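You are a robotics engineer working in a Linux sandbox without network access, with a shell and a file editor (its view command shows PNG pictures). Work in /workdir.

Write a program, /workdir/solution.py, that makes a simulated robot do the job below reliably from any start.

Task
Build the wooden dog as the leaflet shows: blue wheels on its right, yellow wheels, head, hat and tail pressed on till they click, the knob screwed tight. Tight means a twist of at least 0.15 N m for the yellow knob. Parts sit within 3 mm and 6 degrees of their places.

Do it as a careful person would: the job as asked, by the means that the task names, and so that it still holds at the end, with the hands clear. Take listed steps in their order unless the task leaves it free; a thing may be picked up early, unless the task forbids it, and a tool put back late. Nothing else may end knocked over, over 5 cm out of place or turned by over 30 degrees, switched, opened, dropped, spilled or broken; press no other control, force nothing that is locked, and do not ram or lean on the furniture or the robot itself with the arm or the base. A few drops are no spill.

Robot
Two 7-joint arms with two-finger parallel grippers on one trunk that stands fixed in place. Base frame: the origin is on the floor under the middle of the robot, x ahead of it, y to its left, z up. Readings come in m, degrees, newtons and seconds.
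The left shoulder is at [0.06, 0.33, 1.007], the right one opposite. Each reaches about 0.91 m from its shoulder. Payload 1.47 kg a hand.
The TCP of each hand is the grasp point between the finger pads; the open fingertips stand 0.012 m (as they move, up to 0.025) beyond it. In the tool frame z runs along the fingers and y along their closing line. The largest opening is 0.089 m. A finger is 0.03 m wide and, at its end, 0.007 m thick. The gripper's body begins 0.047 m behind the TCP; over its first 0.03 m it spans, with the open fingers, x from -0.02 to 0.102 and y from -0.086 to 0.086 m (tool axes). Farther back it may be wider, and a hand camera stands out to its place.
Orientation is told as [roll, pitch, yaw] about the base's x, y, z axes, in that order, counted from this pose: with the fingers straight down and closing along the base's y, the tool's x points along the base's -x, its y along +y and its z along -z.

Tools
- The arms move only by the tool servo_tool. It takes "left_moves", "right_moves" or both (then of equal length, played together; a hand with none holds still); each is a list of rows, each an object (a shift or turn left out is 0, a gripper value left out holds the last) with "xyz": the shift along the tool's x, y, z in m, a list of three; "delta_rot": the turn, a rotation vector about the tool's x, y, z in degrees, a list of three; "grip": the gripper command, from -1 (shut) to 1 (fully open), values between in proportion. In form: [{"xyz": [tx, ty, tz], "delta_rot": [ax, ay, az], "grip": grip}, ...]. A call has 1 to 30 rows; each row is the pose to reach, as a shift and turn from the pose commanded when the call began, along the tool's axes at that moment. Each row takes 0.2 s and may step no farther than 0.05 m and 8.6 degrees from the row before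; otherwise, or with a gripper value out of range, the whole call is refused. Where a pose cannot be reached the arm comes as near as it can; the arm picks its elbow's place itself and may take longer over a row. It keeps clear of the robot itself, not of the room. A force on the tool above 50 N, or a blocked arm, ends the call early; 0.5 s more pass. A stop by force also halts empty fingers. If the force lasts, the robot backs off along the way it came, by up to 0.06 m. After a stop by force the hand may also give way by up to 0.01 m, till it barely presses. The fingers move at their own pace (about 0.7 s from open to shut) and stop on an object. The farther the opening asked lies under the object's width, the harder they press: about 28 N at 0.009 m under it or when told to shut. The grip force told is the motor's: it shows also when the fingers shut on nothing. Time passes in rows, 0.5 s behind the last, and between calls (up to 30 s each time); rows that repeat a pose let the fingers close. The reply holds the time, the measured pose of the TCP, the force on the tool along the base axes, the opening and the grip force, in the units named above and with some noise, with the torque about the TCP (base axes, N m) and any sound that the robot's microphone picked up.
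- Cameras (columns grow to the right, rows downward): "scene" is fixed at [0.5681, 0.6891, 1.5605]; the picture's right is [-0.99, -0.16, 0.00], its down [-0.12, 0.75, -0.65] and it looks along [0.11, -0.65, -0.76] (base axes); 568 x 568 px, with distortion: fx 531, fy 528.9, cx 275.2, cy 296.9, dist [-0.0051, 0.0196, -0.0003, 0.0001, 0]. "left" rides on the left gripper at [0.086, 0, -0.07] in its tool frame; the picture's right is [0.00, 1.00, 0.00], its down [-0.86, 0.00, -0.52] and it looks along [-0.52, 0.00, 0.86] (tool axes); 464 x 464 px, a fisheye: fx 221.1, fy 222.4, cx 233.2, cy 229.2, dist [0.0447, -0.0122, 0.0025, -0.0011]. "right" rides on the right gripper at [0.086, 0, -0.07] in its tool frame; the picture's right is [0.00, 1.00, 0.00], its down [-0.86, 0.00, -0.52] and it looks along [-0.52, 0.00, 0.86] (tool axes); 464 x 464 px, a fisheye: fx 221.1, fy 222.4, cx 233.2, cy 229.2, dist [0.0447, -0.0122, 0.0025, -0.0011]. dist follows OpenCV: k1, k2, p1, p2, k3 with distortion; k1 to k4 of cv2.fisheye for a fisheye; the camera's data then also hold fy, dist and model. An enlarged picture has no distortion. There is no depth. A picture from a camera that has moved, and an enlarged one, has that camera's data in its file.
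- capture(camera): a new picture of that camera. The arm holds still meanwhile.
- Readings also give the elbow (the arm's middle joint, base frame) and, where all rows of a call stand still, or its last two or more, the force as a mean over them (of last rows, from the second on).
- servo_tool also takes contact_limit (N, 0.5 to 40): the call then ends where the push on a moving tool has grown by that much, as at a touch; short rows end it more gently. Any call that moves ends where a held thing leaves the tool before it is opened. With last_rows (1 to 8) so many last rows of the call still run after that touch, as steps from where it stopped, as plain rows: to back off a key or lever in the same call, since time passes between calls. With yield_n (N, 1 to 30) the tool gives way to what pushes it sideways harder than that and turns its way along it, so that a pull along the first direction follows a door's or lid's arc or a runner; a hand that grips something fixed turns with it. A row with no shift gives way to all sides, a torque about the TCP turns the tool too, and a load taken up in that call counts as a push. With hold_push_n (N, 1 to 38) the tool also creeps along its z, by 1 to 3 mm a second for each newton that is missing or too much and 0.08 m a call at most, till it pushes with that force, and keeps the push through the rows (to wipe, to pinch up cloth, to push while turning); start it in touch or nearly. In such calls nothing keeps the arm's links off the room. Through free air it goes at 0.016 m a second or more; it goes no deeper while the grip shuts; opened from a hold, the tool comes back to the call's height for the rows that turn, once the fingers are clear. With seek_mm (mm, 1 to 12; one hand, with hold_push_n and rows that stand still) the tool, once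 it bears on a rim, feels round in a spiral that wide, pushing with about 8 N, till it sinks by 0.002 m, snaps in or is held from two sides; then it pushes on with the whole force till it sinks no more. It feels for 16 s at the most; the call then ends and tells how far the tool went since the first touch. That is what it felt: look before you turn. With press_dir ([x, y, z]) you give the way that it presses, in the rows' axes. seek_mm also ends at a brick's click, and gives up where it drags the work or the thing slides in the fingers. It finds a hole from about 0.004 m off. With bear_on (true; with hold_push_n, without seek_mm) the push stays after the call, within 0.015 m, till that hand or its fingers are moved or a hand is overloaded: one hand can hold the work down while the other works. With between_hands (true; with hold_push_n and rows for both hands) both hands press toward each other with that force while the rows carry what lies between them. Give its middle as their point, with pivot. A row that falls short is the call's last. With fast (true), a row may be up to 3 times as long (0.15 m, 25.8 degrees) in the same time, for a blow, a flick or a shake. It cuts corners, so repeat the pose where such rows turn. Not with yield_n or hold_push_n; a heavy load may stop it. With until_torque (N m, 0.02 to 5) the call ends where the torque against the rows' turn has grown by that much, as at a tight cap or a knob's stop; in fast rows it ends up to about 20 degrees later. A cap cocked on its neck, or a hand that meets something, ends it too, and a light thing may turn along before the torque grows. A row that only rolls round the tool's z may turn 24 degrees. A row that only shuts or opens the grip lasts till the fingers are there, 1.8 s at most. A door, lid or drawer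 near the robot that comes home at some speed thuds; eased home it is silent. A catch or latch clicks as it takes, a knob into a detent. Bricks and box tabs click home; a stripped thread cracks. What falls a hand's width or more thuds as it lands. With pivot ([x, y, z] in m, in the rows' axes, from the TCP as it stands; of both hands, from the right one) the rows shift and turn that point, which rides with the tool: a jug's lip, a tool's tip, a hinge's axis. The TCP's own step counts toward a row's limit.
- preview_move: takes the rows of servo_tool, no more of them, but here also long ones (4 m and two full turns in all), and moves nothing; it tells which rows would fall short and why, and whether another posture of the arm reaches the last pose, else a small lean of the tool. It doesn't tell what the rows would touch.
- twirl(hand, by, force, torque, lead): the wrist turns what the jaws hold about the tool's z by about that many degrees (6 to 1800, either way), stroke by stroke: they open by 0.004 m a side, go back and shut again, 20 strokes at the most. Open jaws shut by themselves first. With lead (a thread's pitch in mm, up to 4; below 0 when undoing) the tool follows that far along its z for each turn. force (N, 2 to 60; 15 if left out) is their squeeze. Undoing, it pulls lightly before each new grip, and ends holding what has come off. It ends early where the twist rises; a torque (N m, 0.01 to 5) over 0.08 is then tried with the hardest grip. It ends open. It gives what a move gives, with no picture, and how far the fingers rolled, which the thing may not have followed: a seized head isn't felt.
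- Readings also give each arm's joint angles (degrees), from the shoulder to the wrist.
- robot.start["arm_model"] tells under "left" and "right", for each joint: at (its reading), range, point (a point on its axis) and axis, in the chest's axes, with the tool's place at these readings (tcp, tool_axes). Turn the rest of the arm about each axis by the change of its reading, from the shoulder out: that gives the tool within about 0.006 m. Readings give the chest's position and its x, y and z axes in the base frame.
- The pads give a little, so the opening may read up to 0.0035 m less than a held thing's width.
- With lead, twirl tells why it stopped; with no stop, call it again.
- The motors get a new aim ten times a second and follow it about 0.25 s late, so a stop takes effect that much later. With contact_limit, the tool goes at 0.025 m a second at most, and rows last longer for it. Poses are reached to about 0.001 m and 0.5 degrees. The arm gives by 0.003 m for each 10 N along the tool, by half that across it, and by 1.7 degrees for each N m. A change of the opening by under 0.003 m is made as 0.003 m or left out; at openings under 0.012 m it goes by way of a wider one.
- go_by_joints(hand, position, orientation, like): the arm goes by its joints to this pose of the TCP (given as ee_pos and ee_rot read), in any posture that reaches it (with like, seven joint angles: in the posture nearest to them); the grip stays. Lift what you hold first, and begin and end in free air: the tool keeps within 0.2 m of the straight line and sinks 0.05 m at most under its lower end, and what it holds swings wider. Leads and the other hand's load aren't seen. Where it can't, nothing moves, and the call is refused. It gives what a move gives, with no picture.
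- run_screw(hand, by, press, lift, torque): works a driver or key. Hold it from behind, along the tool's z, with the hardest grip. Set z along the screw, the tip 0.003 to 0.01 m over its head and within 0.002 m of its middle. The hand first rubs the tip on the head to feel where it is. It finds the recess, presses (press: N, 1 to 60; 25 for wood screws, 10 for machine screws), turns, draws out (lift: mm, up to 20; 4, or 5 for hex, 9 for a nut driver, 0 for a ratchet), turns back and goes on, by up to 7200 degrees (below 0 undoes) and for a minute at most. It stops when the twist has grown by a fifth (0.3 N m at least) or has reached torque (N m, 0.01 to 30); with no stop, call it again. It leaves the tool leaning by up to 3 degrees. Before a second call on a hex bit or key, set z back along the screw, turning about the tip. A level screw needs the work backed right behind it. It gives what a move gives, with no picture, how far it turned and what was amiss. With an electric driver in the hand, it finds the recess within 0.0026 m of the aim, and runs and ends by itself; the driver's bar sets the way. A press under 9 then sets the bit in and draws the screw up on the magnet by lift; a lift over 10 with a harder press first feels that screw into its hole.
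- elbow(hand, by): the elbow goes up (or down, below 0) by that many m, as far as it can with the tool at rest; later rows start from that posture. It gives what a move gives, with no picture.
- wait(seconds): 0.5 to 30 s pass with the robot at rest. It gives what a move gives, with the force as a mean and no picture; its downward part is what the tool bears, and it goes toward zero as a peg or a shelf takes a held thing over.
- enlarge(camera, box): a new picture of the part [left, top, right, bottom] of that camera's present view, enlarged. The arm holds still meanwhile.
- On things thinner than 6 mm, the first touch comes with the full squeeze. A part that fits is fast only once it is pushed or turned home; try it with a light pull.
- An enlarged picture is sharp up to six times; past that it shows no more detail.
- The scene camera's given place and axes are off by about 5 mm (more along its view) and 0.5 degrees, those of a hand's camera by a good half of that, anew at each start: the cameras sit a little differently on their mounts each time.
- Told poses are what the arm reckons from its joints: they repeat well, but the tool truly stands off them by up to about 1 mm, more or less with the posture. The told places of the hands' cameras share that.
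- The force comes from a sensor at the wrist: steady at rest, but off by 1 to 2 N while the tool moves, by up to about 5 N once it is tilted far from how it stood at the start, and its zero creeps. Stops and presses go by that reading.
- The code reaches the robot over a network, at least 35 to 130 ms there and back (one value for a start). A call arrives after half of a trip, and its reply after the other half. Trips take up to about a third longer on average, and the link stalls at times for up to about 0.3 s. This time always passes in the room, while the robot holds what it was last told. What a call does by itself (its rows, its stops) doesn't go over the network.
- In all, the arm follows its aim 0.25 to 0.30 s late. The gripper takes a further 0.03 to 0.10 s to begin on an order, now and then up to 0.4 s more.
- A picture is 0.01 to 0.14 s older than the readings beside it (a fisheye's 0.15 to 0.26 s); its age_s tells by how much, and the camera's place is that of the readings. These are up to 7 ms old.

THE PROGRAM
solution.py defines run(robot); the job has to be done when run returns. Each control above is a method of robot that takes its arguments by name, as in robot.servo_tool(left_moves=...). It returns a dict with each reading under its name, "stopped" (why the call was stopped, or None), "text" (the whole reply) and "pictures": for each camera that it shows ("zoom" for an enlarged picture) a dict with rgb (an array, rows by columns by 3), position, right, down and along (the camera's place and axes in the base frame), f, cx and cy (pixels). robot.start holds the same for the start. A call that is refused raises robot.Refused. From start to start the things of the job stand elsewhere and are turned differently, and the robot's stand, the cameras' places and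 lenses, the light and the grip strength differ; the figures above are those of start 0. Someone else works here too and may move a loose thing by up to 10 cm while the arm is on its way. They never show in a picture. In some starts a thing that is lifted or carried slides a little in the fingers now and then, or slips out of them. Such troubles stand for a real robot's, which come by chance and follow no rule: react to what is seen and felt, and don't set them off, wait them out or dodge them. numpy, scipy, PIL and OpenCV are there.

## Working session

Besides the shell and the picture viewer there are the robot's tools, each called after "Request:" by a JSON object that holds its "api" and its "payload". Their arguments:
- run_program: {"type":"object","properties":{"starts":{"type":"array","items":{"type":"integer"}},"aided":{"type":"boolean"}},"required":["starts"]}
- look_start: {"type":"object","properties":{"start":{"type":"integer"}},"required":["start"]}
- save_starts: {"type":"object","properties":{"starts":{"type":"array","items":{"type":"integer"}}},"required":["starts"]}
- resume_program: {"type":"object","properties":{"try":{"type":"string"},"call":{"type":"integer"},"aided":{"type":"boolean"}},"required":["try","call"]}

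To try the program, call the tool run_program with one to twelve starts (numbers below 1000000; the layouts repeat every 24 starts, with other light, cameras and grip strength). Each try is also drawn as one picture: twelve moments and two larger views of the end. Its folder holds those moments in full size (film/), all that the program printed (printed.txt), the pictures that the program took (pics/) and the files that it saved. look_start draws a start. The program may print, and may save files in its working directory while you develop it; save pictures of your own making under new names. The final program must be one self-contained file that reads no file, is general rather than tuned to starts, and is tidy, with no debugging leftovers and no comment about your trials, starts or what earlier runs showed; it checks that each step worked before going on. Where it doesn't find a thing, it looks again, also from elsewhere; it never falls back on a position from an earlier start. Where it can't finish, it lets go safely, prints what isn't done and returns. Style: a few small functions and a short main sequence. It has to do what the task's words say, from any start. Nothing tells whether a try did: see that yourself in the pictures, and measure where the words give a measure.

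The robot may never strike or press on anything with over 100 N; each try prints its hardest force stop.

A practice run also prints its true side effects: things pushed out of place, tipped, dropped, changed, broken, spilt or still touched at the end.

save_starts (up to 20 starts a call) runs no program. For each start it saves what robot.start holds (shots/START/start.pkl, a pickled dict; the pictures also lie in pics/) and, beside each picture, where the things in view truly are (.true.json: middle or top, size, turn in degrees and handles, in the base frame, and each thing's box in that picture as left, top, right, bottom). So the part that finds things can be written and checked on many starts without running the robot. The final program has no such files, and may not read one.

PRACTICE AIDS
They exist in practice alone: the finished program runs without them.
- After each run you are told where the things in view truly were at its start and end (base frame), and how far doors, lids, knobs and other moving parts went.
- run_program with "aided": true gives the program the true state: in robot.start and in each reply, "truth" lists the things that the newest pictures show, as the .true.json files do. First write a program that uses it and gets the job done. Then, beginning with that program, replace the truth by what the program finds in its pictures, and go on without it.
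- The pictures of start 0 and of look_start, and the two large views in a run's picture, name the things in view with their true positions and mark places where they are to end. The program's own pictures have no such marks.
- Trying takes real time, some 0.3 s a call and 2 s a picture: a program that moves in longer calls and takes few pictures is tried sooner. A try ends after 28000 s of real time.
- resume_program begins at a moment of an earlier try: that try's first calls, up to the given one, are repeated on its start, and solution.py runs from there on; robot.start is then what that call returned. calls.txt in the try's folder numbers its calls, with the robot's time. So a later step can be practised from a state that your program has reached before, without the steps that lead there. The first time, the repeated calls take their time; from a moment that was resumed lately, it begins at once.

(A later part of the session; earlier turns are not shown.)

```bash
cd /workdir; cat src/c_vision* src/d_arm*
```

```text
# ---------------------------------------------------------------- seeing

# Log red/green, log blue/green and brightness of each paint, matt and with a sheen, against those of the wood around it.
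PAINTS = dict(red=[(0.92, 0.08, 0.0)], blue=[(-0.8, 0.8, 0.1)], yellow=[(0.05, -0.82, 0.02)], green=[(-0.95, -0.36, 0.0)],
              gold=[(0.12, -0.72, 0.03), (0.15, -0.5, 0.07)], brown=[(0.33, -0.13, -0.1), (0.29, -0.01, -0.08)],
              white=[(-0.12, 0.27, 0.15), (-0.15, 0.29, 0.05)], black=[(-0.12, 0.33, -0.33)])


def likeness(tint, full):
    share = np.clip(tint @ full / (full @ full), 0.85, 1.6)
    return np.clip(1.1 - norm(tint - share[..., None] * full, axis=2) / norm(full) / 0.7, 0, 1)


def sample(image, at):
    return cv2.remap(image, at.astype(np.float32), None, cv2.INTER_LINEAR, borderMode=cv2.BORDER_REPLICATE)


class Picture:
    """An enlarged picture with its camera's pose. 'Placed' solids are pairs of a solid and its pose."""

    def __init__(self, data, pose):
        self.rgb, self.pose = data["rgb"].astype(np.float32), pose
        self.focal, self.centre = data["f"], np.array([data["cx"], data["cy"]])
        logs = np.log(cv2.GaussianBlur(self.rgb, (0, 0), 0.8) + 4)
        tint = np.dstack([logs[..., 0] - logs[..., 1], logs[..., 2] - logs[..., 1], 0.3 * logs.max(2)])
        wood = np.hypot(tint[..., 0] - 0.14, tint[..., 1] + 0.42) < 0.22
        tint -= np.median(tint[wood] if wood.any() else tint[0], axis=0)
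        self.paints = {name: np.max([likeness(tint, np.float32(full)) for full in shades], 0) for name, shades in PAINTS.items()}
        self.paints["blue"] = np.maximum(self.paints["blue"] - 0.3 * self.paints["white"], 0)

    def pixels(self, points):
        seen = carry(inv(self.pose), points)
        return self.centre + self.focal * seen[:, :2] / np.maximum(seen[:, 2:], 1)

    def rays(self, pixels):
        return np.c_[(pixels - self.centre) / self.focal, np.ones(len(pixels))] @ self.pose[:3, :3].T

    def foremost(self, pixels, placed):
        """Which of the placed solids shows at each pixel; one past the last where none does."""
        rays, depths = self.rays(pixels), np.full((len(placed) + 1, len(pixels)), np.inf)
        depths[-1] = 1e6
        for depth, (solid, pose) in zip(depths, placed):
            outline = self.pixels(carry(pose, solid.points))
            near = ((pixels >= outline.min(0)) & (pixels <= outline.max(0))).all(1)
            depth[near] = solid.depth(carry(inv(pose), self.pose[:3, 3]), rays[near] @ inv(pose)[:3, :3].T)
        return depths.argmin(0)

    def outline(self, solid, pose):
        """Points of a solid along its outline, and the outline's outward normals in the picture."""
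        flat = self.pixels(carry(pose, solid.points))
        first = cv2.convexHull(flat.astype(np.float32), returnPoints=False)[:, 0]
        second = np.roll(first, -1)
        sides = flat[second] - flat[first]
        lengths = norm(sides, axis=1) + 1e-9
        along = np.arange(2, min(lengths.sum(), 3000), 4)
        k = np.searchsorted(lengths.cumsum(), along)
        share = ((along - lengths.cumsum()[k]) / lengths[k] + 1)[:, None]
        points = solid.points[first[k]] * (1 - share) + solid.points[second[k]] * share
        return points, sides[k][:, ::-1] * (1, -1) / lengths[k, None]

    def borders(self, solids, pose, others):
        """The outline points that should show as a change of paint, with the paints inside and outside."""
        placed = [(solid, pose) for solid in solids] + others
        paints = np.array([solid.paint for solid, _ in placed] + ["wood"])
        outlines = [self.outline(solid, pose) for solid in solids]
        points, normals = (np.concatenate(column) for column in zip(*outlines))
        owner = np.repeat(np.arange(len(solids)), [len(outline[0]) for outline in outlines])
        pixels = self.pixels(carry(pose, points))
        front = self.foremost(np.concatenate([pixels + d * normals for d in (-3, -0.3, 0.3, 3)]), placed).reshape(4, -1)
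        inner, outer = paints[front[1]], paints[front[2]]
        keep = (front[1] == owner) & (inner != outer) & (paints[front[0]] == inner) & (paints[front[3]] == outer)
        keep &= (np.isin(inner, list(PAINTS)) | np.isin(outer, list(PAINTS))) & (outer != "hand") & (inner != "hand")
        keep &= ((pixels > 5) & (pixels < np.array(self.rgb.shape[1::-1]) - 6)).all(1)
        return [column[keep] for column in (points, pixels, normals, inner, outer)]

    def edges(self, pixels, normals, inner, outer, reach):
        """Where the paint does change, within reach pixels along the normals, and how plainly. In shade, any sharp edge counts a little."""
        steps = np.arange(-reach - 4, reach + 5)
        lines = pixels[:, None] + steps[:, None] * normals[:, None]
        inside = sum(sample(self.paints[name], lines) * ((inner == name) * 1.0 - (outer == name))[:, None] for name in PAINTS)
        drop = cv2.filter2D(inside, -1, np.array([[1, 1, 1, 1, 0, -1, -1, -1, -1]]) / 4)[:, 4:-4]
        found = pixels + ((drop * (1 - 0.3 * (steps[4:-4] / reach) ** 2)).argmax(1) - reach)[:, None] * normals
        fine = np.linspace(-3, 3, 13)
        for _ in range(2):
            change = (np.diff(sample(self.rgb, found[:, None] + fine[:, None] * normals[:, None]), axis=1) ** 2).sum(2) + 1e-6
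            found = found + (change @ (fine[1:] - 0.25) / change.sum(1))[:, None] * normals
        sides = np.log(sample(self.rgb, found[:, None] + np.array([-3.5, -2.5, 2.5, 3.5])[:, None] * normals[:, None]) + 12)
        contrast = np.abs(sides[:, :2].mean(1) - sides[:, 2:].mean(1)).max(1) * (reach < 6)
        return found, np.maximum(np.clip(2 * drop.max(1) - 0.3, 0, 1), np.clip(2 * contrast - 0.25, 0, 0.35))

    def fit(self, solids, pose, spread, others=(), axes=HERE, reaches=(5, 12, 28)):
        """Moves solids onto their edges, by about spread along and round the axes. Gives the pose and the share that fits.

        Their size may give a little too, so that a small error in it is not taken for a change of distance."""
        frame, spread = axes.copy(), np.r_[spread, 35 / np.ptp(np.concatenate([solid.points for solid in solids]), axis=0).max()]
        frame[:3, 3] = carry(pose, solids[0].points.mean(0))
        within = inv(frame) @ pose

        def moved(change):
            return frame @ nudge(change[:6]) @ np.diag([1 + change[6] / 100] * 3 + [1]) @ within

        def errors(change, points, found, normals):
            return ((self.pixels(carry(moved(change), points)) - found) * normals).sum(1)

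        def misfit(change, edges, weight, scale):
            error = errors(change, *edges) / scale
            return np.r_[change / spread, 0.6 * np.sign(error) * np.sqrt(weight * np.log1p(error ** 2))]

        def attempt(widest):
            change = np.zeros(7)
            for reach in (widest, widest // 2 + 1, widest // 4 + 2, 3):
                points, pixels, normals, inner, outer = self.borders(solids, moved(change), list(others))
                if len(points) < 10:
                    return np.zeros(7), 0.0
                found, weight = self.edges(pixels, normals, inner, outer, reach)
                edges = points, found, normals
                change = least_squares(misfit, change, x_scale=np.minimum(spread, 1), max_nfev=8,
                                       args=(edges, weight, max(reach / 4, 0.8))).x
            return change, np.mean(np.minimum(2 * weight, 1) * (np.abs(errors(change, *edges)) < 1.6))

        change, share = max(map(attempt, reaches), key=lambda result: result[1] - 0.012 * norm(result[0] / spread) ** 2)
        return frame @ nudge(change[:6]) @ within, share

    def ground(self, pixel, height):
        ray = self.rays(np.array([pixel]))[0]
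        return self.pose[:3, 3] + ray * (height - self.pose[2, 3]) / ray[2]

    def blobs(self, paints):
        """The middle, the size and the area of each patch of these paints, in pixels."""
        painted, blobs = np.max([self.paints[paint] for paint in paints], 0), []
        for level in (0.45, 0.75):
            mask = cv2.morphologyEx(np.uint8(painted > level), cv2.MORPH_CLOSE, np.ones((5, 5)))
            found = [(box[:2] + box[2:4] / 2, box[2:4], box[4]) for box in cv2.connectedComponentsWithStats(mask)[2][1:] if box[4] > 25]
            blobs += [blob for blob in found if all(norm(blob[0] - other[0]) > 15 for other in blobs)]
        return blobs

    def sketch(self, solids, pose):
        """The solids' paints as they would show, each with a mask, and the pixel of the masks' corner."""
        clouds = sorted(((carry(pose, s.points), s.paint) for s in solids), key=lambda c: -norm(c[0].mean(0) - self.pose[:3, 3]))
        flats, paints = [self.pixels(points) for points, _ in clouds], [paint for _, paint in clouds]
        low, high = np.concatenate(flats).min(0).astype(int) - 8, np.concatenate(flats).max(0).astype(int) + 9
        drawn = np.zeros(np.minimum(high - low, 900)[::-1], np.uint8)
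        for flat, paint in zip(flats, paints):
            cv2.fillConvexPoly(drawn, cv2.convexHull(np.int32(8 * (flat - low))), paints.index(paint) + 1, shift=3)
        return {paint: np.float32(drawn == paints.index(paint) + 1) for paint in set(paints) - {"wood"}}, drawn, low

    def match(self, solids, pose, play):
        """Slides the solids by up to play pixels till they cover their paints best. Gives the likeness and the pose."""
        masks, drawn, corner = self.sketch(solids, pose)
        around = cv2.dilate(np.float32(drawn > 0), np.ones((11, 11))) - 0.7 * masks.pop("hole", 0)
        cover, size = 0, np.add(drawn.shape[::-1], 2 * play)
        for paint, mask in masks.items():
            window = cv2.warpAffine(self.paints[paint], np.float32(np.c_[np.eye(2), play - corner]), size)
            cover += cv2.matchTemplate(window, mask - around * (1 - mask), cv2.TM_CCORR)
        _, best, _, at = cv2.minMaxLoc(cover / (sum(mask.sum() for mask in masks.values()) + 1))
        middle = carry(pose, solids[0].points.mean(0))
        return best, shift(*self.ground(self.pixels(middle[None])[0] + at - play, middle[2]) - middle) @ pose

    def erase(self, thing):
        _, drawn, corner = self.sketch(thing.solids, thing.pose)
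        hidden = cv2.warpAffine(cv2.dilate(drawn, np.ones((5, 5))), np.float32(np.c_[np.eye(2), corner]), self.rgb.shape[1::-1])
        for paint in self.paints.values():
            paint[hidden > 0] = 0

    def shows(self, points):
        pixels = self.pixels(points)
        return ((pixels > 0) & (pixels < np.array(self.rgb.shape[1::-1]) - 1)).all(1)


# ---------------------------------------------------------------- the arms

OPEN, SLACK = 88.9, 12


def finger_reach(opening):
    """How far the fingertips stand beyond the TCP."""
    return np.sqrt(55 ** 2 - (opening / 2 - 9) ** 2) - 30


def hand_boxes(narrow, wide):
    """The room that the hand takes up, in tool axes, while its fingers go from one opening to the other."""
    tip, inner, outer = finger_reach(narrow), narrow / 2, wide / 2
    finger = [((-15.5, inner, tip - 12), (15.5, outer + 7.5, tip)), ((-15.5, inner, tip - 42), (15.5, outer + 13, tip - 12)),
              ((-15, inner, tip - 58), (15, outer + 28, tip - 42)), ((-15, inner, -95), (15, outer + 48, tip - 58))]
    mirrored = [(np.multiply(low, (1, -1, 1)), np.multiply(high, (1, -1, 1))) for low, high in finger]
    return finger + mirrored + [((-24, -51, -82), (32, 51, -45)), ((-57, -45, -135), (40, 45, -82)),
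                                ((40, -16, -100), (114, 16, -64)), ((-45, -45, -260), (45, 45, -135))]


def box_points(low, high, spacing=14):
    ticks = [np.linspace(a, b, int(abs(b - a) / spacing) + 2) for a, b in zip(low, high)]
    grid = np.stack(np.meshgrid(*ticks), -1).reshape(-1, 3)
    return grid[((grid == low) | (grid == high)).any(1)]


def hand_points(narrow, wide):
    return np.concatenate([box_points(low, high, 6 if high[2] > -25 else 14) for low, high in hand_boxes(narrow, wide)])


class Arm:
    def __init__(self, robot, side):
        self.robot, self.side, self.reading = robot, side, robot.start
        self.held, self.hold, self.clicked, self.shunned = None, HERE, False, []
        model, chest = robot.start["arm_model"][side], np.array(robot.start["chest position"])
        self.at, self.range = np.radians(model["at"]), np.radians(model["range"])
        self.points, self.axes = 1000 * (model["point"] + chest), np.array(model["axis"])
        self.tool = shift(*1000 * (model["tcp"] + chest))
        self.tool[:3, :3] = Rotation.from_matrix(np.transpose(model["tool_axes"])).as_matrix()
        self.shoulder, self.sign = self.points[1], np.sign(self.points[1, 1])
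        self.lens = robot.start["pictures"][side]
        camera = shift(*1000 * np.array(self.lens["position"]))
        camera[:3, :3] = Rotation.from_matrix(np.transpose([self.lens[axis] for axis in ("right", "down", "along")])).as_matrix()
        self.mount = inv(self.pose) @ camera

    def __getitem__(self, name):
        return np.array(self.reading[f"{self.side}_{name}"])

    @property
    def pose(self):
        pose = shift(*1000 * self["ee_pos"])
        pose[:3, :3] = Rotation.from_euler("xyz", self["ee_rot"], degrees=True).as_matrix()
        return pose @ DOWN

    @property
    def opening(self):
        return 1000 * float(self["opening"])

    def forward(self, q):
        """For rows of joint angles: the tool's axes and place, and each joint's point and axis."""
        R, t, points, axes = np.tile(np.eye(3), (len(q), 1, 1)), np.zeros((len(q), 3)), [], []
        for j in range(7):
            points.append(R @ self.points[j] + t)
            axes.append(R @ self.axes[j])
            R = R @ Rotation.from_rotvec(np.outer(q[:, j] - self.at[j], self.axes[j])).as_matrix()
            t = points[-1] - R @ self.points[j]
        return R @ self.tool[:3, :3], R @ self.tool[:3, 3] + t, np.stack(points, 1), np.stack(axes, 1)

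    def posture(self, pose):
        """Easy joint angles (radians) for a pose of the tool, or None."""
        q = np.radians([[0, 20, 0, 90, 0, 60, 0], [-40, 40, 50, 90, -45, 60, 0], [40, 40, -50, 90, 45, 60, 0],
                        [0, 30, 0, 100, 0, -45, 0]])
        wrist = pose[:3, 3] - 247 * pose[:3, 2] - self.shoulder
        q[:, 0] += np.arctan2(wrist[1], wrist[0])
        q[:, [0, 2, 4]] *= np.sign(self.axes[0][2])
        R, t, points, axes = self.forward(q)
        twist = Rotation.from_matrix(pose[:3, :3] @ R.transpose(0, 2, 1)).as_quat()
        q[:, 6] += 2 * np.arctan2((twist[:, :3] * axes[:, 6]).sum(1), twist[:, 3])
        for _ in range(25):
            R, t, points, axes = self.forward(q)
            miss = np.hstack([pose[:3, 3] - t, 200 * Rotation.from_matrix(pose[:3, :3] @ R.transpose(0, 2, 1)).as_rotvec()])
            J = np.concatenate([np.cross(axes, t[:, None] - points), 200 * axes], 2)
            JJ = J.transpose(0, 2, 1) @ J
            change = (J @ np.linalg.solve(JJ + 200 * np.eye(6), miss[..., None]))[..., 0]
            q = q + change / np.maximum(1, 2 * np.abs(change).max(1, keepdims=True))
        q = (q + np.pi) % (2 * np.pi) - np.pi
        room = np.degrees(np.minimum(q - self.range[:, 0], self.range[:, 1] - q).min(1))
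        cost = 3 / np.maximum(room, 1) + 20 / np.sqrt(np.abs(np.linalg.eigvalsh(JJ)[:, 0]) + 1) - points[:, 3, 2] / 500
        cost[(norm(miss, axis=1) > 0.5) | (room < 5)] = np.inf
        return q[cost.argmin()] if np.isfinite(cost.min()) else None

    def strain(self, poses):
        """A rough cost of poses of the tool: stretched out, leaning far over, with the wrist wound up, or where a mishap was."""
        wrist = poses[..., :3, 3] - 247 * poses[..., :3, 2] - self.shoulder
        length = norm(wrist, axis=-1)
        ahead = (wrist * poses[..., :3, 2]).sum(-1) / length
        spare = 645 + 76 * np.sqrt(1 - ahead ** 2) - length
        cost = 20 / np.maximum(spare, 1) + 0.15 * (1 - (wrist * poses[..., :3, 0]).sum(-1) / length) ** 2
        cost += 2 * (1 + poses[..., 2, 2]) ** 2 + 4 * np.minimum(ahead, 0) ** 2
        for pose in self.shunned:
            cost += 1.5 * ((((poses - pose) * (1, 1, 1, 0.008)) ** 2).sum((-1, -2)) < 1)
        return np.where((spare > 12) & (length > 270) & (poses[..., 2, 2] < -0.35), cost, np.inf)

    def way(self, goal):
        """Poses along the straight line to the goal, turning the way round that the wrist allows."""
        def bearing(place):
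            return np.degrees(np.arctan2(*(place - self.shoulder)[1::-1])) + 180

        def numbers(pose):
            lean = np.cross(pose[:3, 2], Z)
            lean *= np.degrees(np.arctan2(norm(lean), -pose[2, 2])) / (norm(lean) + 1e-12)
            yaw = apart(HERE, turn(-lean) @ pose @ DOWN)[5]
            return np.r_[pose[:3, 3], lean, (yaw - bearing(pose[:3, 3]) + 180) % 360 - 180]

        ends = numbers(self.pose), numbers(goal)
        count = int(np.abs((ends[1] - ends[0]) / (30, 30, 30, 12, 12, 12, 12)).max()) + 2
        return np.array([nudge(n[:6]) @ turn(Z, n[6] + bearing(n[:3])) @ DOWN for n in np.linspace(*ends, count)])

    def note(self, reading):
        """Takes in a reply; what the hand holds rides along. Gives the reason of a stop."""
        self.reading = reading
        self.clicked |= any(line.startswith("heard") and ("snap" in line or "click" in line) for line in reading["text"].splitlines())
        if self.held:
            self.held.pose = self.pose @ inv(self.hold)
        return reading["stopped"]

    def rows(self, rows, **options):
        return self.note(self.robot.servo_tool(**{self.side + "_moves": rows}, **options))

    def follow(self, poses, pace=35, **options):
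        """Takes the tool through the poses along straight lines and lets it rest. Gives the reason of a stop."""
        path = [self.pose]
        for pose in poses:
            start, step = path[-1], apart(path[-1], pose)
            count = int(max(norm(step[:3]) / pace, norm(step[3:]) / 7)) + 1
            path += [start @ nudge(step * (i + 1) / count) for i in range(count)]
        for first in range(0, len(path) - 1, 20):
            steps = [apart(path[first], pose) for pose in path[first + 1:first + 21]]
            rows = [dict(xyz=list(step[:3] / 1000), delta_rot=list(step[3:])) for step in steps]
            if self.rows(rows + rows[-1:], **options):
                return self.reading["stopped"]

    def go(self, *poses, pace=35, within=0.5):
        """Like follow, through free air, and makes sure of the last pose."""
        for _ in range(4):
            if self.follow(poses, pace):
                raise Failed(f"the {self.side} arm was stopped: {self.reading['stopped']}")
            poses = poses[-1:]
            if self.miss(poses[0]) < within:
                return
        if self.miss(poses[0]) > within + 2:
            raise Failed(f"the {self.side} arm fell short")

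    def miss(self, pose):
        return norm(apart(self.pose, pose) * (1, 1, 1, 1.5, 1.5, 1.5))

    def descend(self, by, pace=1.5, newtons=3):
        """Goes straight down till the tool touches something. Gives the reason of a stop."""
        return self.follow([shift(z=-by) @ self.pose], pace, contact_limit=newtons)

    def jump(self, pose):
        like = self.posture(pose)
        try:
            self.note(self.robot.go_by_joints(
                hand=self.side, position=list(pose[:3, 3] / 1000), **({} if like is None else dict(like=list(np.degrees(like)))),
                orientation=list(Rotation.from_matrix((pose @ DOWN)[:3, :3]).as_euler("xyz", degrees=True))))
        except self.robot.Refused as refusal:
            raise Failed(f"the {self.side} arm found no way: {refusal}")

    def grip(self, opening):
        self.rows([dict(grip=float(np.clip(2 * opening / OPEN - 1, -1, 1)))] * 2)

    def push(self, newtons, rows=8, **options):
        """Pushes straight down with that force."""
        return self.rows([dict(xyz=[0, 0, 0])] * rows, hold_push_n=newtons, press_dir=list(-self.pose[2, :3]), **options)

    def placed(self):
        return [(block("hand", low, high), self.pose) for low, high in hand_boxes(self.opening - 1, self.opening + 3)[:9]]

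    def picture(self, box):
        self.note(self.robot.wait(seconds=0.5))
        return Picture(self.robot.enlarge(camera=self.side, box=box)["pictures"]["zoom"], self.pose @ self.mount)

    def look(self, points):
        """A picture of the part of the fisheye's view that holds the points."""
        seen = carry(inv(self.pose @ self.mount), points)
        aside = norm(seen[:, :2], axis=1, keepdims=True) + 1e-9
        flat = np.clip(self.lens["f"] * np.arctan2(aside, seen[:, 2:]) * seen[:, :2] / aside, (-150, -210), (150, 110))
        half = np.clip(np.ptp(flat, axis=0).max() / 2 + 8, 64, 150)
        middle = np.clip((flat.min(0) + flat.max(0)) / 2, half - 215, 215 - half) + (self.lens["cx"], self.lens["cy"])
        return self.picture(np.r_[middle.round() - round(half), middle.round() + round(half)].astype(int).tolist())

    def calibrate(self):
        """Finds the camera's true place on the hand from a picture of the open fingertips."""
        outline = (13.3, 12), (15.3, 10), (15.3, -25)
        tips = [Solid("black", [(end * x, side * (self.opening / 2 + y), z) for end in (-1, 1) for y in (1, 7.4) for x, z in outline])
                for side in (-1, 1)]
        rest = [(block("hand", (-20, side * 49, -60), (20, side * 70, -4)), self.pose) for side in (-1, 1)]
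        rest.append((block("hand", (-20, -70, -80), (20, 70, -15)), self.pose))
        picture = self.look(carry(self.pose, np.array([(0, -64, 10), (0, 64, 10)])))
        pose, share = picture.fit(tips, self.pose, (5, 5, 5, 0.01, 0.01, 0.01), rest, reaches=(12, 28, 48))
        if share > 0.62:
            self.mount = inv(pose) @ picture.pose
        return share > 0.62
```

```bash
cd /workdir; cat src/e_bench* src/f_search*
```

```text
# ---------------------------------------------------------------- the bench

TABLE, TRAY_FLOOR, TRAY_RIM, TRAY_HALF = 705, 710, 719, np.array([135, 150])
CORNER, SIZE = np.array([250, -850]), (1700, 900)


def cells(points):
    """The row and the column of points in the bench's maps, which have a cell for each square mm."""
    at = np.rint(points[..., :2] - CORNER).astype(np.int32)
    return np.clip(at[..., 1], 0, SIZE[0] - 1), np.clip(at[..., 0], 0, SIZE[1] - 1)


def covered(points):
    mask = np.zeros(SIZE, np.uint8)
    cv2.fillConvexPoly(mask, cv2.convexHull(np.stack(cells(points)[::-1], 1)), 1)
    return mask > 0


def tray_corners(tray, inset=0):
    return carry(tray, np.array([(x, y, 0) for x in (-1, 1) for y in (-1, 1)]) * np.r_[TRAY_HALF - inset, 0])


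class Bench:
    """The trays and the things on the table, and where they leave room."""

    def __init__(self, trays):
        self.trays, self.things, self.ground = trays, [], np.full(SIZE, TABLE, np.float32)
        for tray in trays:
            self.ground[covered(tray_corners(tray))] = TRAY_RIM
            self.ground[covered(tray_corners(tray, 6))] = TRAY_FLOOR
        corners = np.concatenate([tray_corners(tray) for tray in trays])
        self.usable = covered(np.r_[corners, corners + (-15, 215, 0)])
        self.back, self.middle = corners[:, 0].max(), corners[:, :2].mean(0)

    def among_parts(self, place, beyond):
        return self.back - 370 < place[0] < self.back + beyond

    def heights(self, without=()):
        """The height of the bench's top, with a wall for the toys and the leaflet that stand behind the parts."""
        behind = np.arange(SIZE[1]) + CORNER[0] - max([self.back] + [thing.middle()[0] + 40 for thing in self.things])
        heights = np.maximum(self.ground, TABLE + np.float32(np.interp(behind, (8, 10, 40, 110), (0, 65, 75, 280))))
        for thing in self.things:
            for solid, pose in thing.placed() if thing not in without else ():
                points = carry(pose, solid.points)
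                under = covered(points)
                heights[under] = np.maximum(heights[under], points[:, 2].max())
        return heights

    def widened(self, margins, without=()):
        heights = self.heights(without)
        return np.dstack([cv2.dilate(heights, cv2.getStructuringElement(cv2.MORPH_ELLIPSE, (2 * m + 1,) * 2)) for m in margins])

    def settle(self, thing, pose):
        """The pose, moved up or down till the thing rests on the table or the tray under its middle."""
        points = thing.points(pose)
        floor = TRAY_FLOOR if np.median(self.ground[cells(points)]) > TABLE else TABLE
        return shift(z=floor - points[:, 2].min()) @ pose

    def sites(self, half, wish, without=()):
        """Frames on a flat floor with a free rectangle of that half size round them, and their costs."""
        blocked = (self.heights(without) > TRAY_FLOOR) | ~self.usable
        room = cv2.distanceTransform(np.uint8(~blocked), cv2.DIST_L2, 5)
        places = np.array([(x, y, 0) for x in range(380, 840, 8) for y in range(-560, 761, 8)], float)
        places = places[room[cells(places)] > min(half)]
        places[:, 2] = self.ground[cells(places)]
        patch, frames, costs = box_points((-half[0], -half[1], 0), (*half, 0), 8)[::2], [], []
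        for yaw in range(0, 360, 15 if half[0] != half[1] else 30):
            spare = room[cells(places[:, None] + carry(turn(Z, yaw), patch))].min(1)
            cost = np.where(spare > 4, 10 / (spare + 0.1) + norm(places[:, :2] - wish, axis=1) / 150, np.inf)
            while np.isfinite(cost).any():
                frames.append(shift(*places[cost.argmin()]) @ turn(Z, yaw))
                costs.append(cost.min())
                cost[norm(places - frames[-1][:3, 3], axis=1) < 70] = np.inf
        if not frames:
            raise Failed("there is no room on the bench")
        best = np.argsort(costs)[:120]
        return np.array(frames)[best], np.array(costs)[best]


def lifts(heights, poses, points):
    """How far each pose would have to rise for its points to clear each map of heights."""
    result = np.empty((len(poses), heights.shape[2]))
    for i in range(0, len(poses), 200):
        some = poses[i:i + 200].astype(np.float32)
        cloud = points.astype(np.float32) @ some[:, :3, :3].transpose(0, 2, 1) + some[:, None, :3, 3]
        result[i:i + 200] = (heights[cells(cloud)] - cloud[..., 2:]).max(1)
    return result


@cache
def grips_of(pinch):
    """The poses of the tool in a part's frame that pinch it, with their widths and costs."""
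    grips = []
    for frame, width, yaws, extra in PINCHES[pinch]:
        for tilt in (0, 15, -15, 30, -30, 45, -45, 60, -60, 68, -68, 95, -95, 135, -135):
            for aside, depth, cost in ((0, 11, 0), (0, 7.5, 0.1), (0, 4, 0.3), (0, 1, 1), (7, 4, 0.6), (-7, 4, 0.6), (10, 4, 1.2), (-10, 4, 1.2)):
                tool = turn(Y, tilt) @ DOWN @ shift(aside, 0, depth - finger_reach(width))
                grips += [(frame @ turn(Z, yaw) @ tool, width, extra + cost + abs(tilt) / 100) for yaw in yaws]
    return [np.array(column) for column in zip(*grips)]


def transfers(arms, heights, pinch, stages):
    """The grips that suit a thing at each stage of some courses, their widths, and the cost for each arm, course and grip."""
    grips, widths, costs = grips_of(pinch)
    for stage in stages:
        poses = np.reshape(stage, (-1, 1, 4, 4)) @ grips
        costs = costs + np.array([arm.strain(poses) for arm in arms])
        poses = np.broadcast_to(poses, costs.shape[1:] + (4, 4))
        for width in set(widths):
            some = np.isfinite(costs).any(0) & (widths == width)
            unique, index = np.unique(poses[some].round(2) + 0.0, axis=0, return_inverse=True)
            touching = lifts(heights, unique, hand_points(width, width + SLACK)) > -1.5
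            costs[:, some] += np.where(touching, (np.inf, 2, 0.7, 0.2), 0).sum(1)[index.ravel()]
        some = np.isfinite(costs).any((0, 1))
        grips, widths, costs = grips[some], widths[some], costs[..., some]
    return grips, widths, costs


# ---------------------------------------------------------------- finding things

RESTING, HELD = (6, 6, 0.7, 0.3, 0.3, 6), (0.9, 0.4, 1.3, 0.8, 1.5, 0.8)


def find_trays(pictures):
    """Lays the pictures flat on the rims' plane and looks on each side for a rectangle of edges of a tray's size."""
    places = np.stack(np.meshgrid(np.arange(400.0, 920), np.arange(-700.0, 700), TRAY_RIM), -1).reshape(-1, 3)
    edges, weights = 0, 1e-6
    for picture in pictures:
        flat = sample(np.log(picture.rgb.sum(2) + 12), picture.pixels(places).reshape(1400, -1, 2))
        ridge = [np.clip(-cv2.Sobel(cv2.GaussianBlur(flat, (0, 0), 1.5), -1, *way), 0, 0.06) for way in ((2, 0), (0, 2))]
        weight = (picture.shows(places) * np.exp(-norm(places[:, :2] - picture.pose[:2, 3], axis=1) / 150)).reshape(1400, -1, 1)
        edges, weights = edges + weight * np.dstack(ridge), weights + weight
    edges, best = np.float32(edges / weights), {}
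    for yaw in range(-20, 21):
        corners, sides = tray_corners(shift(190, 190) @ turn(Z, yaw), 2)[:, :2], np.zeros((2, 381, 381), np.uint8)
        for way, a, b in ((0, 0, 1), (0, 2, 3), (1, 0, 2), (1, 1, 3)):
            cv2.line(sides[way], np.int32(8 * corners[a]), np.int32(8 * corners[b]), 255, 2, cv2.LINE_AA, 3)
        match = cv2.matchTemplate(edges, np.float32(np.dstack(sides)), cv2.TM_CCORR)
        for first in (0, 510):
            _, score, _, (x, y) = cv2.minMaxLoc(match[first:first + 510])
            best[first] = max(best.get(first, ()), (score, x + 590, y + first - 510, yaw))
    return [shift(x, y) @ turn(Z, yaw) for _, x, y, yaw in best.values()]


def guesses(picture, bench, thing, rest, likely):
    """Poses in which the thing, lying that way, would look like one of the picture's patches of its paints."""
    middle = shift(*-thing.solids[0].points.mean(0))
    for centre, size, area in picture.blobs(thing.paints):
        pose = bench.settle(thing, shift(*picture.ground(centre, TRAY_RIM)) @ rest @ middle)
        place = picture.ground(centre, (pose @ inv(middle))[2, 3])
        masks, drawn, _ = picture.sketch(thing.solids, pose)
        if likely(place) and area > 0.25 * masks[thing.solids[0].paint].sum():
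            play = int(np.clip((size.max() - min(drawn.shape)) / 2 + 14, 8, 60))
            for yaw in range(0, 360, 12) if thing.kind in CORNERED or abs(rest[2, 2]) < 0.9 else [0]:
                cover, pose = picture.match(thing.solids, shift(*place) @ turn(Z, yaw) @ rest @ middle, play)
                yield cover, bench.settle(thing, pose), picture


def search(pictures, bench, thing, likely, others=()):
    """The pose at a likely place that suits the pictures best, and how well it does, from 0 to 1."""
    def nearness(picture, pose):
        return (picture.shows(thing.points(pose)).mean() > 0.5) * np.exp(-norm(picture.pose[:2, 3] - pose[:2, 3]) / 150) + 1e-9

    def trial(odds, pose, picture):
        pose, share = picture.fit(thing.solids, pose, RESTING, others, reaches=(5, 12))
        covers = [(picture.match(thing.solids, pose, 2)[0], weight) for picture in pictures if (weight := nearness(picture, pose)) > 1e-9]
        cover = max(sum(cover * weight for cover, weight in covers), 0) / (sum(weight for _, weight in covers) + 1e-9)
        return odds * cover ** 0.6 * share ** 0.4, pose

    results, (usual, fallen) = [(0.0, thing.pose)], RESTS[thing.kind]
    if thing.pose is not HERE:
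        results.append(trial(1, thing.pose, max(pictures, key=lambda picture: nearness(picture, thing.pose))))
    for rest, odds, count in [(rest, 1, 3) for rest in usual] + [(rest, 0.85, 2) for rest in fallen]:
        found, tried = [guess for picture in pictures for guess in guesses(picture, bench, thing, rest, likely)], []
        for _, pose, picture in sorted(found, key=lambda guess: -guess[0]):
            if len(tried) < count and all(np.abs(apart(pose, other)).max() > 30 for other in tried):
                tried.append(pose)
                results.append(trial(odds, pose, picture))
    score, pose = max(results, key=lambda result: result[0])
    return pose, score
```

```bash
cd /workdir; cat src/g_shop*
```

```text
# ---------------------------------------------------------------- handling things

MARGINS, FOUND = (1, 3, 6, 11), 0.35


class Workshop:
    """The arms, what they know of the bench, and the handling of one thing at a time."""

    def __init__(self, robot):
        self.arms, self.bench, self.dog, self.surveys = [Arm(robot, "left"), Arm(robot, "right")], None, Thing("body"), 0
        self.loose = [Thing(kind) for kind in ("head", "saddle", "blue wheel", "blue wheel", "yellow wheel", "yellow wheel",
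                                               "drum", "ears", "collar", "knob", "hat", "tail")]

    def prepare(self):
        """Calibrates the hands' cameras and takes a first look."""
        for arm in self.arms:
            for x, y, lean in ((660, 300, 45), (640, 480, 45), (600, 220, 35)):
                arm.jump(shift(x, y * arm.sign, 900) @ turn(Z, 180) @ turn(Y, lean) @ DOWN)
                if arm.calibrate():
                    break
            arm.jump(self.outlook(arm))
        self.survey()

    def outlook(self, arm, y=430, x=530):
        return shift(x, y * arm.sign, 1000) @ turn(Z, 180) @ turn(Y, 14) @ DOWN

    def park(self, arm):
        if arm.miss(self.outlook(arm)) > 15:
            self.fly(arm, self.outlook(arm))

    def survey(self):
        """Finds the trays and all things from four outlooks, which change from one survey to the next."""
        x, y = ((530, 0), (490, 50), (570, -40))[self.surveys % 3]
        self.surveys, pictures = self.surveys + 1, []
        for arm in self.arms:
            self.park(arm)
        for arm in self.arms:
            for outlook in (self.outlook(arm, 140 + y, x), self.outlook(arm, 430 + y, x)):
                arm.go(outlook, within=5)
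                pictures.append(arm.picture([100, 24, 366, 290]))
        self.bench = Bench(find_trays(pictures))
        for beyond, enough in ((10, FOUND), (190, FOUND + 0.25)):
            for thing in [thing for thing in [self.dog] + self.loose if thing not in self.bench.things]:
                pose, score = search(pictures, self.bench, thing, partial(self.bench.among_parts, beyond=beyond))
                if score > enough:
                    thing.pose = pose
                    self.bench.things.append(thing)
                    for picture in pictures:
                        picture.erase(thing)

    def parts(self, kind):
        parts = [thing for thing in self.loose if thing.kind == kind and thing in self.bench.things]
        if not parts or self.dog not in self.bench.things:
            raise Failed(f"the {kind if not parts else 'body'} is not to be seen")
        return parts

    def fly(self, arm, pose):
        """Takes the hand up, over everything, and to the pose or above it."""
        points, way = hand_points(arm.opening, arm.opening), arm.way(pose)
        if arm.held:
            own = arm.held.points(HERE)
            points = np.r_[points, carry(inv(arm.hold), box_points(own.min(0), own.max(0)))]
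        top = max([TRAY_RIM] + [thing.points()[:, 2].max() for thing in self.loose if thing is not arm.held])
        heights = np.maximum(self.bench.widened([15], [arm.held]), top)
        level = (way[:, 2, 3] + lifts(heights, way, points)[:, 0]).max() + 12
        way[:, 2, 3] = np.maximum(way[:, 2, 3], level)
        if arm.follow(way):
            raise Failed(f"the {arm.side} arm was stopped: {arm.reading['stopped']}")
        if arm.miss(way[-1]) > 12:
            arm.follow([shift(z=max(level + 70 - arm.pose[2, 3], 0)) @ arm.pose])
            arm.jump(shift(z=max(level + 70 - way[-1][2, 3], 0)) @ way[-1])

    def reach(self, arm, pose, alone=True):
        """Brings the tool to a pose from above, feeling its way down. The other arm keeps out of the way, unless it has work there."""
        if alone:
            self.park(self.arms[arm is self.arms[0]])
        self.fly(arm, pose)
        arm.go(shift(z=arm.pose[2, 3] - pose[2, 3]) @ pose, within=1.5)
        if arm.pose[2, 3] > pose[2, 3] + 1 and arm.follow([pose], 5, contact_limit=6):
            raise Failed(f"the {arm.side} hand met something on its way down")

    def others(self, thing):
        """The hands and the things near a thing, which may hide it."""
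        near = [other for other in self.arms + self.bench.things if other is not thing and norm(other.pose[:3, 3] - thing.middle()) < 280]
        return [placed for other in near for placed in other.placed()]

    def easiest(self, poses):
        """The arm that takes one of the poses most easily, and that pose's index."""
        costs = np.array([arm.strain(poses) + [0.002 * arm.miss(pose) for pose in poses] for arm in self.arms])
        for a, i in zip(*np.unravel_index(np.argsort(costs, axis=None), costs.shape)):
            if np.isfinite(costs[a, i]) and self.arms[a].posture(poses[i]) is not None:
                return self.arms[a], i
        raise Failed("the place is out of reach")

    def views(self, thing):
        """Brings a hand's camera over a thing, and then over it from another side. Yields the arm each time."""
        above = shift(*thing.middle()[:2], max(thing.points()[:, 2].max(), 755) + 55)
        views = np.array([above @ turn(Z, yaw) @ turn(Y, lean) @ DOWN @ shift(-25) for yaw in range(0, 360, 30) for lean in (0, 25, 45)])
        for _ in range(2):
            arm, i = self.easiest(views)
            self.reach(arm, views[i])
            yield arm
            views = views[views[:, :3, 0] @ views[i, :3, 0] < 0.3]

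    def inspect(self, thing):
        """Finds a thing anew from close by."""
        def likely(place):
            return norm(place - thing.middle()) < (140 if thing is self.dog else 55)

        for arm in self.views(thing):
            picture = arm.look(np.concatenate([thing.points() + (x, y, 0) for x in (-15, 15) for y in (-15, 15)]))
            pose, score = search([picture], self.bench, thing, likely, self.others(thing))
            if score > FOUND + 0.1:
                thing.pose = pose
                return
        raise Failed(f"the {thing.kind} is not where it was")

    def shows(self, arm, thing, *spreads, axes=HERE):
        """Fits a thing to a new picture, with ever wider spreads till it fits well. Tells whether it did."""
        picture, best = arm.look(thing.points()), (0, None)
        for spread in spreads:
            pose, share = picture.fit(thing.solids, thing.pose, spread, self.others(thing), axes)
            best = (share, pose) if share > best[0] + 0.12 else best
            if best[0] > 0.65:
                break
        if best[0] > 0.42:
            thing.pose = best[1]
        return best[0] > 0.42

    def locate(self, arm, thing):
        if not self.shows(arm, thing, RESTING):
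            raise Failed(f"the {thing.kind} is not where it should be")

    def measure_hold(self, arm):
        """Sees how the held thing sits in the fingers; if it has slid, then most likely downwards."""
        closing, axes = arm.pose[:3, 1], np.eye(4)
        level = np.cross(closing, Z) / norm(np.cross(closing, Z))
        axes[:3, :3] = np.c_[level, closing, np.cross(level, closing)]
        if not self.shows(arm, arm.held, HELD, np.multiply(HELD, (4, 1, 4.5, 2, 8, 2)), axes=axes):
            raise Failed(f"the {arm.held.kind} has shifted in the fingers")
        arm.hold = inv(arm.held.pose) @ arm.pose

    def plan(self, thing, stages, costs=0, pinch=None):
        """The best arm, grip, width and course for taking a thing through the stages, or None."""
        grips, widths, total = transfers(self.arms, self.bench.widened(MARGINS, [thing]), pinch or thing.pinch(), stages)
        total = total + np.reshape(costs, (-1, 1))
        for i in np.argsort(total, axis=None)[:150]:
            a, k, g = np.unravel_index(i, total.shape)
            course = [stage if stage.ndim == 2 else stage[k] for stage in stages]
            if np.isfinite(total[a, k, g]) and all(self.arms[a].posture(pose @ grips[g]) is not None for pose in course):
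                return self.arms[a], grips[g], widths[g], course

    def pick(self, thing, arm, grip, width, course):
        arm.grip(width + SLACK)
        self.reach(arm, course[0] @ grip)
        arm.grip(0)
        if not -4.5 < arm.opening - width < 3:
            raise Failed(f"the grip on the {thing.kind} missed")
        arm.held, arm.hold = thing, inv(thing.pose) @ course[0] @ grip
        return arm, course[-1]

    def fetch(self, thing, goals):
        """Picks a thing up so that it can go to one of the goals. Gives the arm and that goal."""
        for _ in range(5):
            self.inspect(thing)
            righted = goals[0][2, :3] @ thing.pose[2, :3] > 0.9
            if plan := righted and self.plan(thing, [thing.pose, goals]):
                return self.pick(thing, *plan)
            if plan := self.halfway(thing, goals[0]):
                self.set_down(*self.pick(thing, *plan))
            else:
                self.make_room(thing)
        raise Failed(f"the {thing.kind} cannot be brought to its place")

    def make_room(self, thing):
        """Moves the nearest part away from a thing that the fingers cannot get at."""
        gaps = {other: norm(other.middle() - thing.middle()) for other in self.loose if other is not thing and other in self.bench.things}
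        for other in sorted((other for other in gaps if gaps[other] < 130), key=gaps.get):
            self.inspect(other)
            if plan := self.halfway(other, other.pose):
                return self.set_down(*self.pick(other, *plan))
        raise Failed(f"there is no way to take the {thing.kind}")

    def ease(self, thing, pinch, stages, arms=None):
        """For each course through the stages, the least cost of taking a thing along it."""
        return transfers(arms or self.arms, self.bench.widened(MARGINS, [thing]), pinch, stages)[2].min((0, 2), initial=12)

    def halfway(self, thing, goal):
        """A plan to set a thing down in the open, as near the right way up as may be, where it is easier to take on; or None.

        Where it is turned over on the way, a finger's corner may come down first."""
        half = (100, 55) if thing is self.dog else (np.ptp(thing.points(HERE), axis=0).max() / 2 + 12,) * 2
        frames, costs = self.bench.sites(half, (self.bench.middle[0] - 70, (goal[1, 3] + thing.pose[1, 3]) / 2), [thing])
        centre, raised = shift(*-thing.solids[0].points.mean(0)), shift(z=7)
        for rest in sorted(sum(RESTS[thing.kind], []), key=lambda rest: -rest[2, :3] @ goal[2, :3]):
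            gain = (rest - thing.pose)[2, :3] @ goal[2, :3]
            if gain < -0.05:
                break
            poses, righted = (np.array([self.bench.settle(thing, frame @ way @ centre) for frame in frames]) for way in (rest, HERE))
            onward = goal if rest[2, :3] @ goal[2, :3] > 0.9 else raised @ righted
            total = costs + self.ease(thing, thing.pinch(rest), [poses, onward])
            if gain > 0.5:
                poses, total = np.r_[poses, raised @ poses], np.r_[total, total + 0.5]
            if plan := self.plan(thing, [thing.pose, poses], total):
                return plan

    def set_down(self, arm, goal):
        self.reach(arm, shift(z=25) @ goal @ arm.hold)
        self.measure_hold(arm)
        arm.go(shift(z=22) @ goal @ arm.hold, within=1)
        if not arm.descend(17, 4, 4):
            arm.go(shift(z=5) @ goal @ arm.hold)
            arm.descend(13, 1)
        if arm.held.pose[2, 3] > goal[2, 3] + 3:
            raise Failed(f"the {arm.held.kind} met something on its way down")
        arm.held.pose = self.bench.settle(arm.held, arm.held.pose)
        self.release(arm, arm.held)

    def release(self, arm, thing):
        """Opens the fingers and takes them straight up till they are clear of the thing."""
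        arm.held = None
        arm.grip(arm.opening + SLACK)
        arm.go(shift(z=max(thing.points()[:, 2].max() + 40 - arm.pose[2, 3], 30)) @ arm.pose, pace=15, within=8)

    def sink(self, arm, goal, entry, short):
        """Lowers the held thing's hole over its peg, feeling round where it bears. Tells whether it came within short of the goal."""
        def height():
            return arm.held.pose[2, 3] - goal[2, 3]

        arm.go(shift(z=height()) @ goal @ arm.hold, within=1)
        arm.descend(height() - entry - 3, 3)
        arm.go(shift(z=max(entry + 3, height())) @ goal @ arm.hold, within=0.35)
        arm.descend(height() + 1.5, newtons=5)
        for newtons in (10, 14):
            if height() > short:
                arm.push(newtons, 3, seek_mm=3)
                arm.descend(height() + 1.5)
        return height() < short

    def tidy_up(self):
        """After a mishap: sets down what a hand still holds, and frees both hands."""
        for arm in self.arms:
            arm.shunned.append(arm.pose)
            if arm.held and arm.opening > 3:
                arm.follow([shift(z=70) @ arm.pose], 10)
                try:
                    self.set_down(arm, self.resting_place(arm))
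                except Failed:
                    arm.descend(arm.held.points()[:, 2].min() - TABLE, 3)
            arm.held = None
            arm.grip(min(arm.opening + SLACK, OPEN))
            arm.follow([shift(z=max(900 - arm.pose[2, 3], 0)) @ arm.pose], 15)

    def resting_place(self, arm):
        """A free place, near by, for the held thing as it hangs in the hand."""
        thing = arm.held
        frames, _ = self.bench.sites((np.ptp(thing.points(HERE), axis=0).max() / 2 + 10,) * 2, thing.middle()[:2], [thing])
        poses = np.array([self.bench.settle(thing, shift(*frame[:3, 3] - thing.middle()) @ thing.pose) for frame in frames] + [thing.pose])
        clear = lifts(self.bench.widened([4], [thing]), poses @ arm.hold, hand_points(arm.opening, arm.opening + SLACK))[:, 0] < 0
        for pose in poses[:-1][(clear & np.isfinite(arm.strain(poses @ arm.hold)))[:-1]]:
            return pose
        raise Failed(f"there is no room for the {thing.kind}")
```

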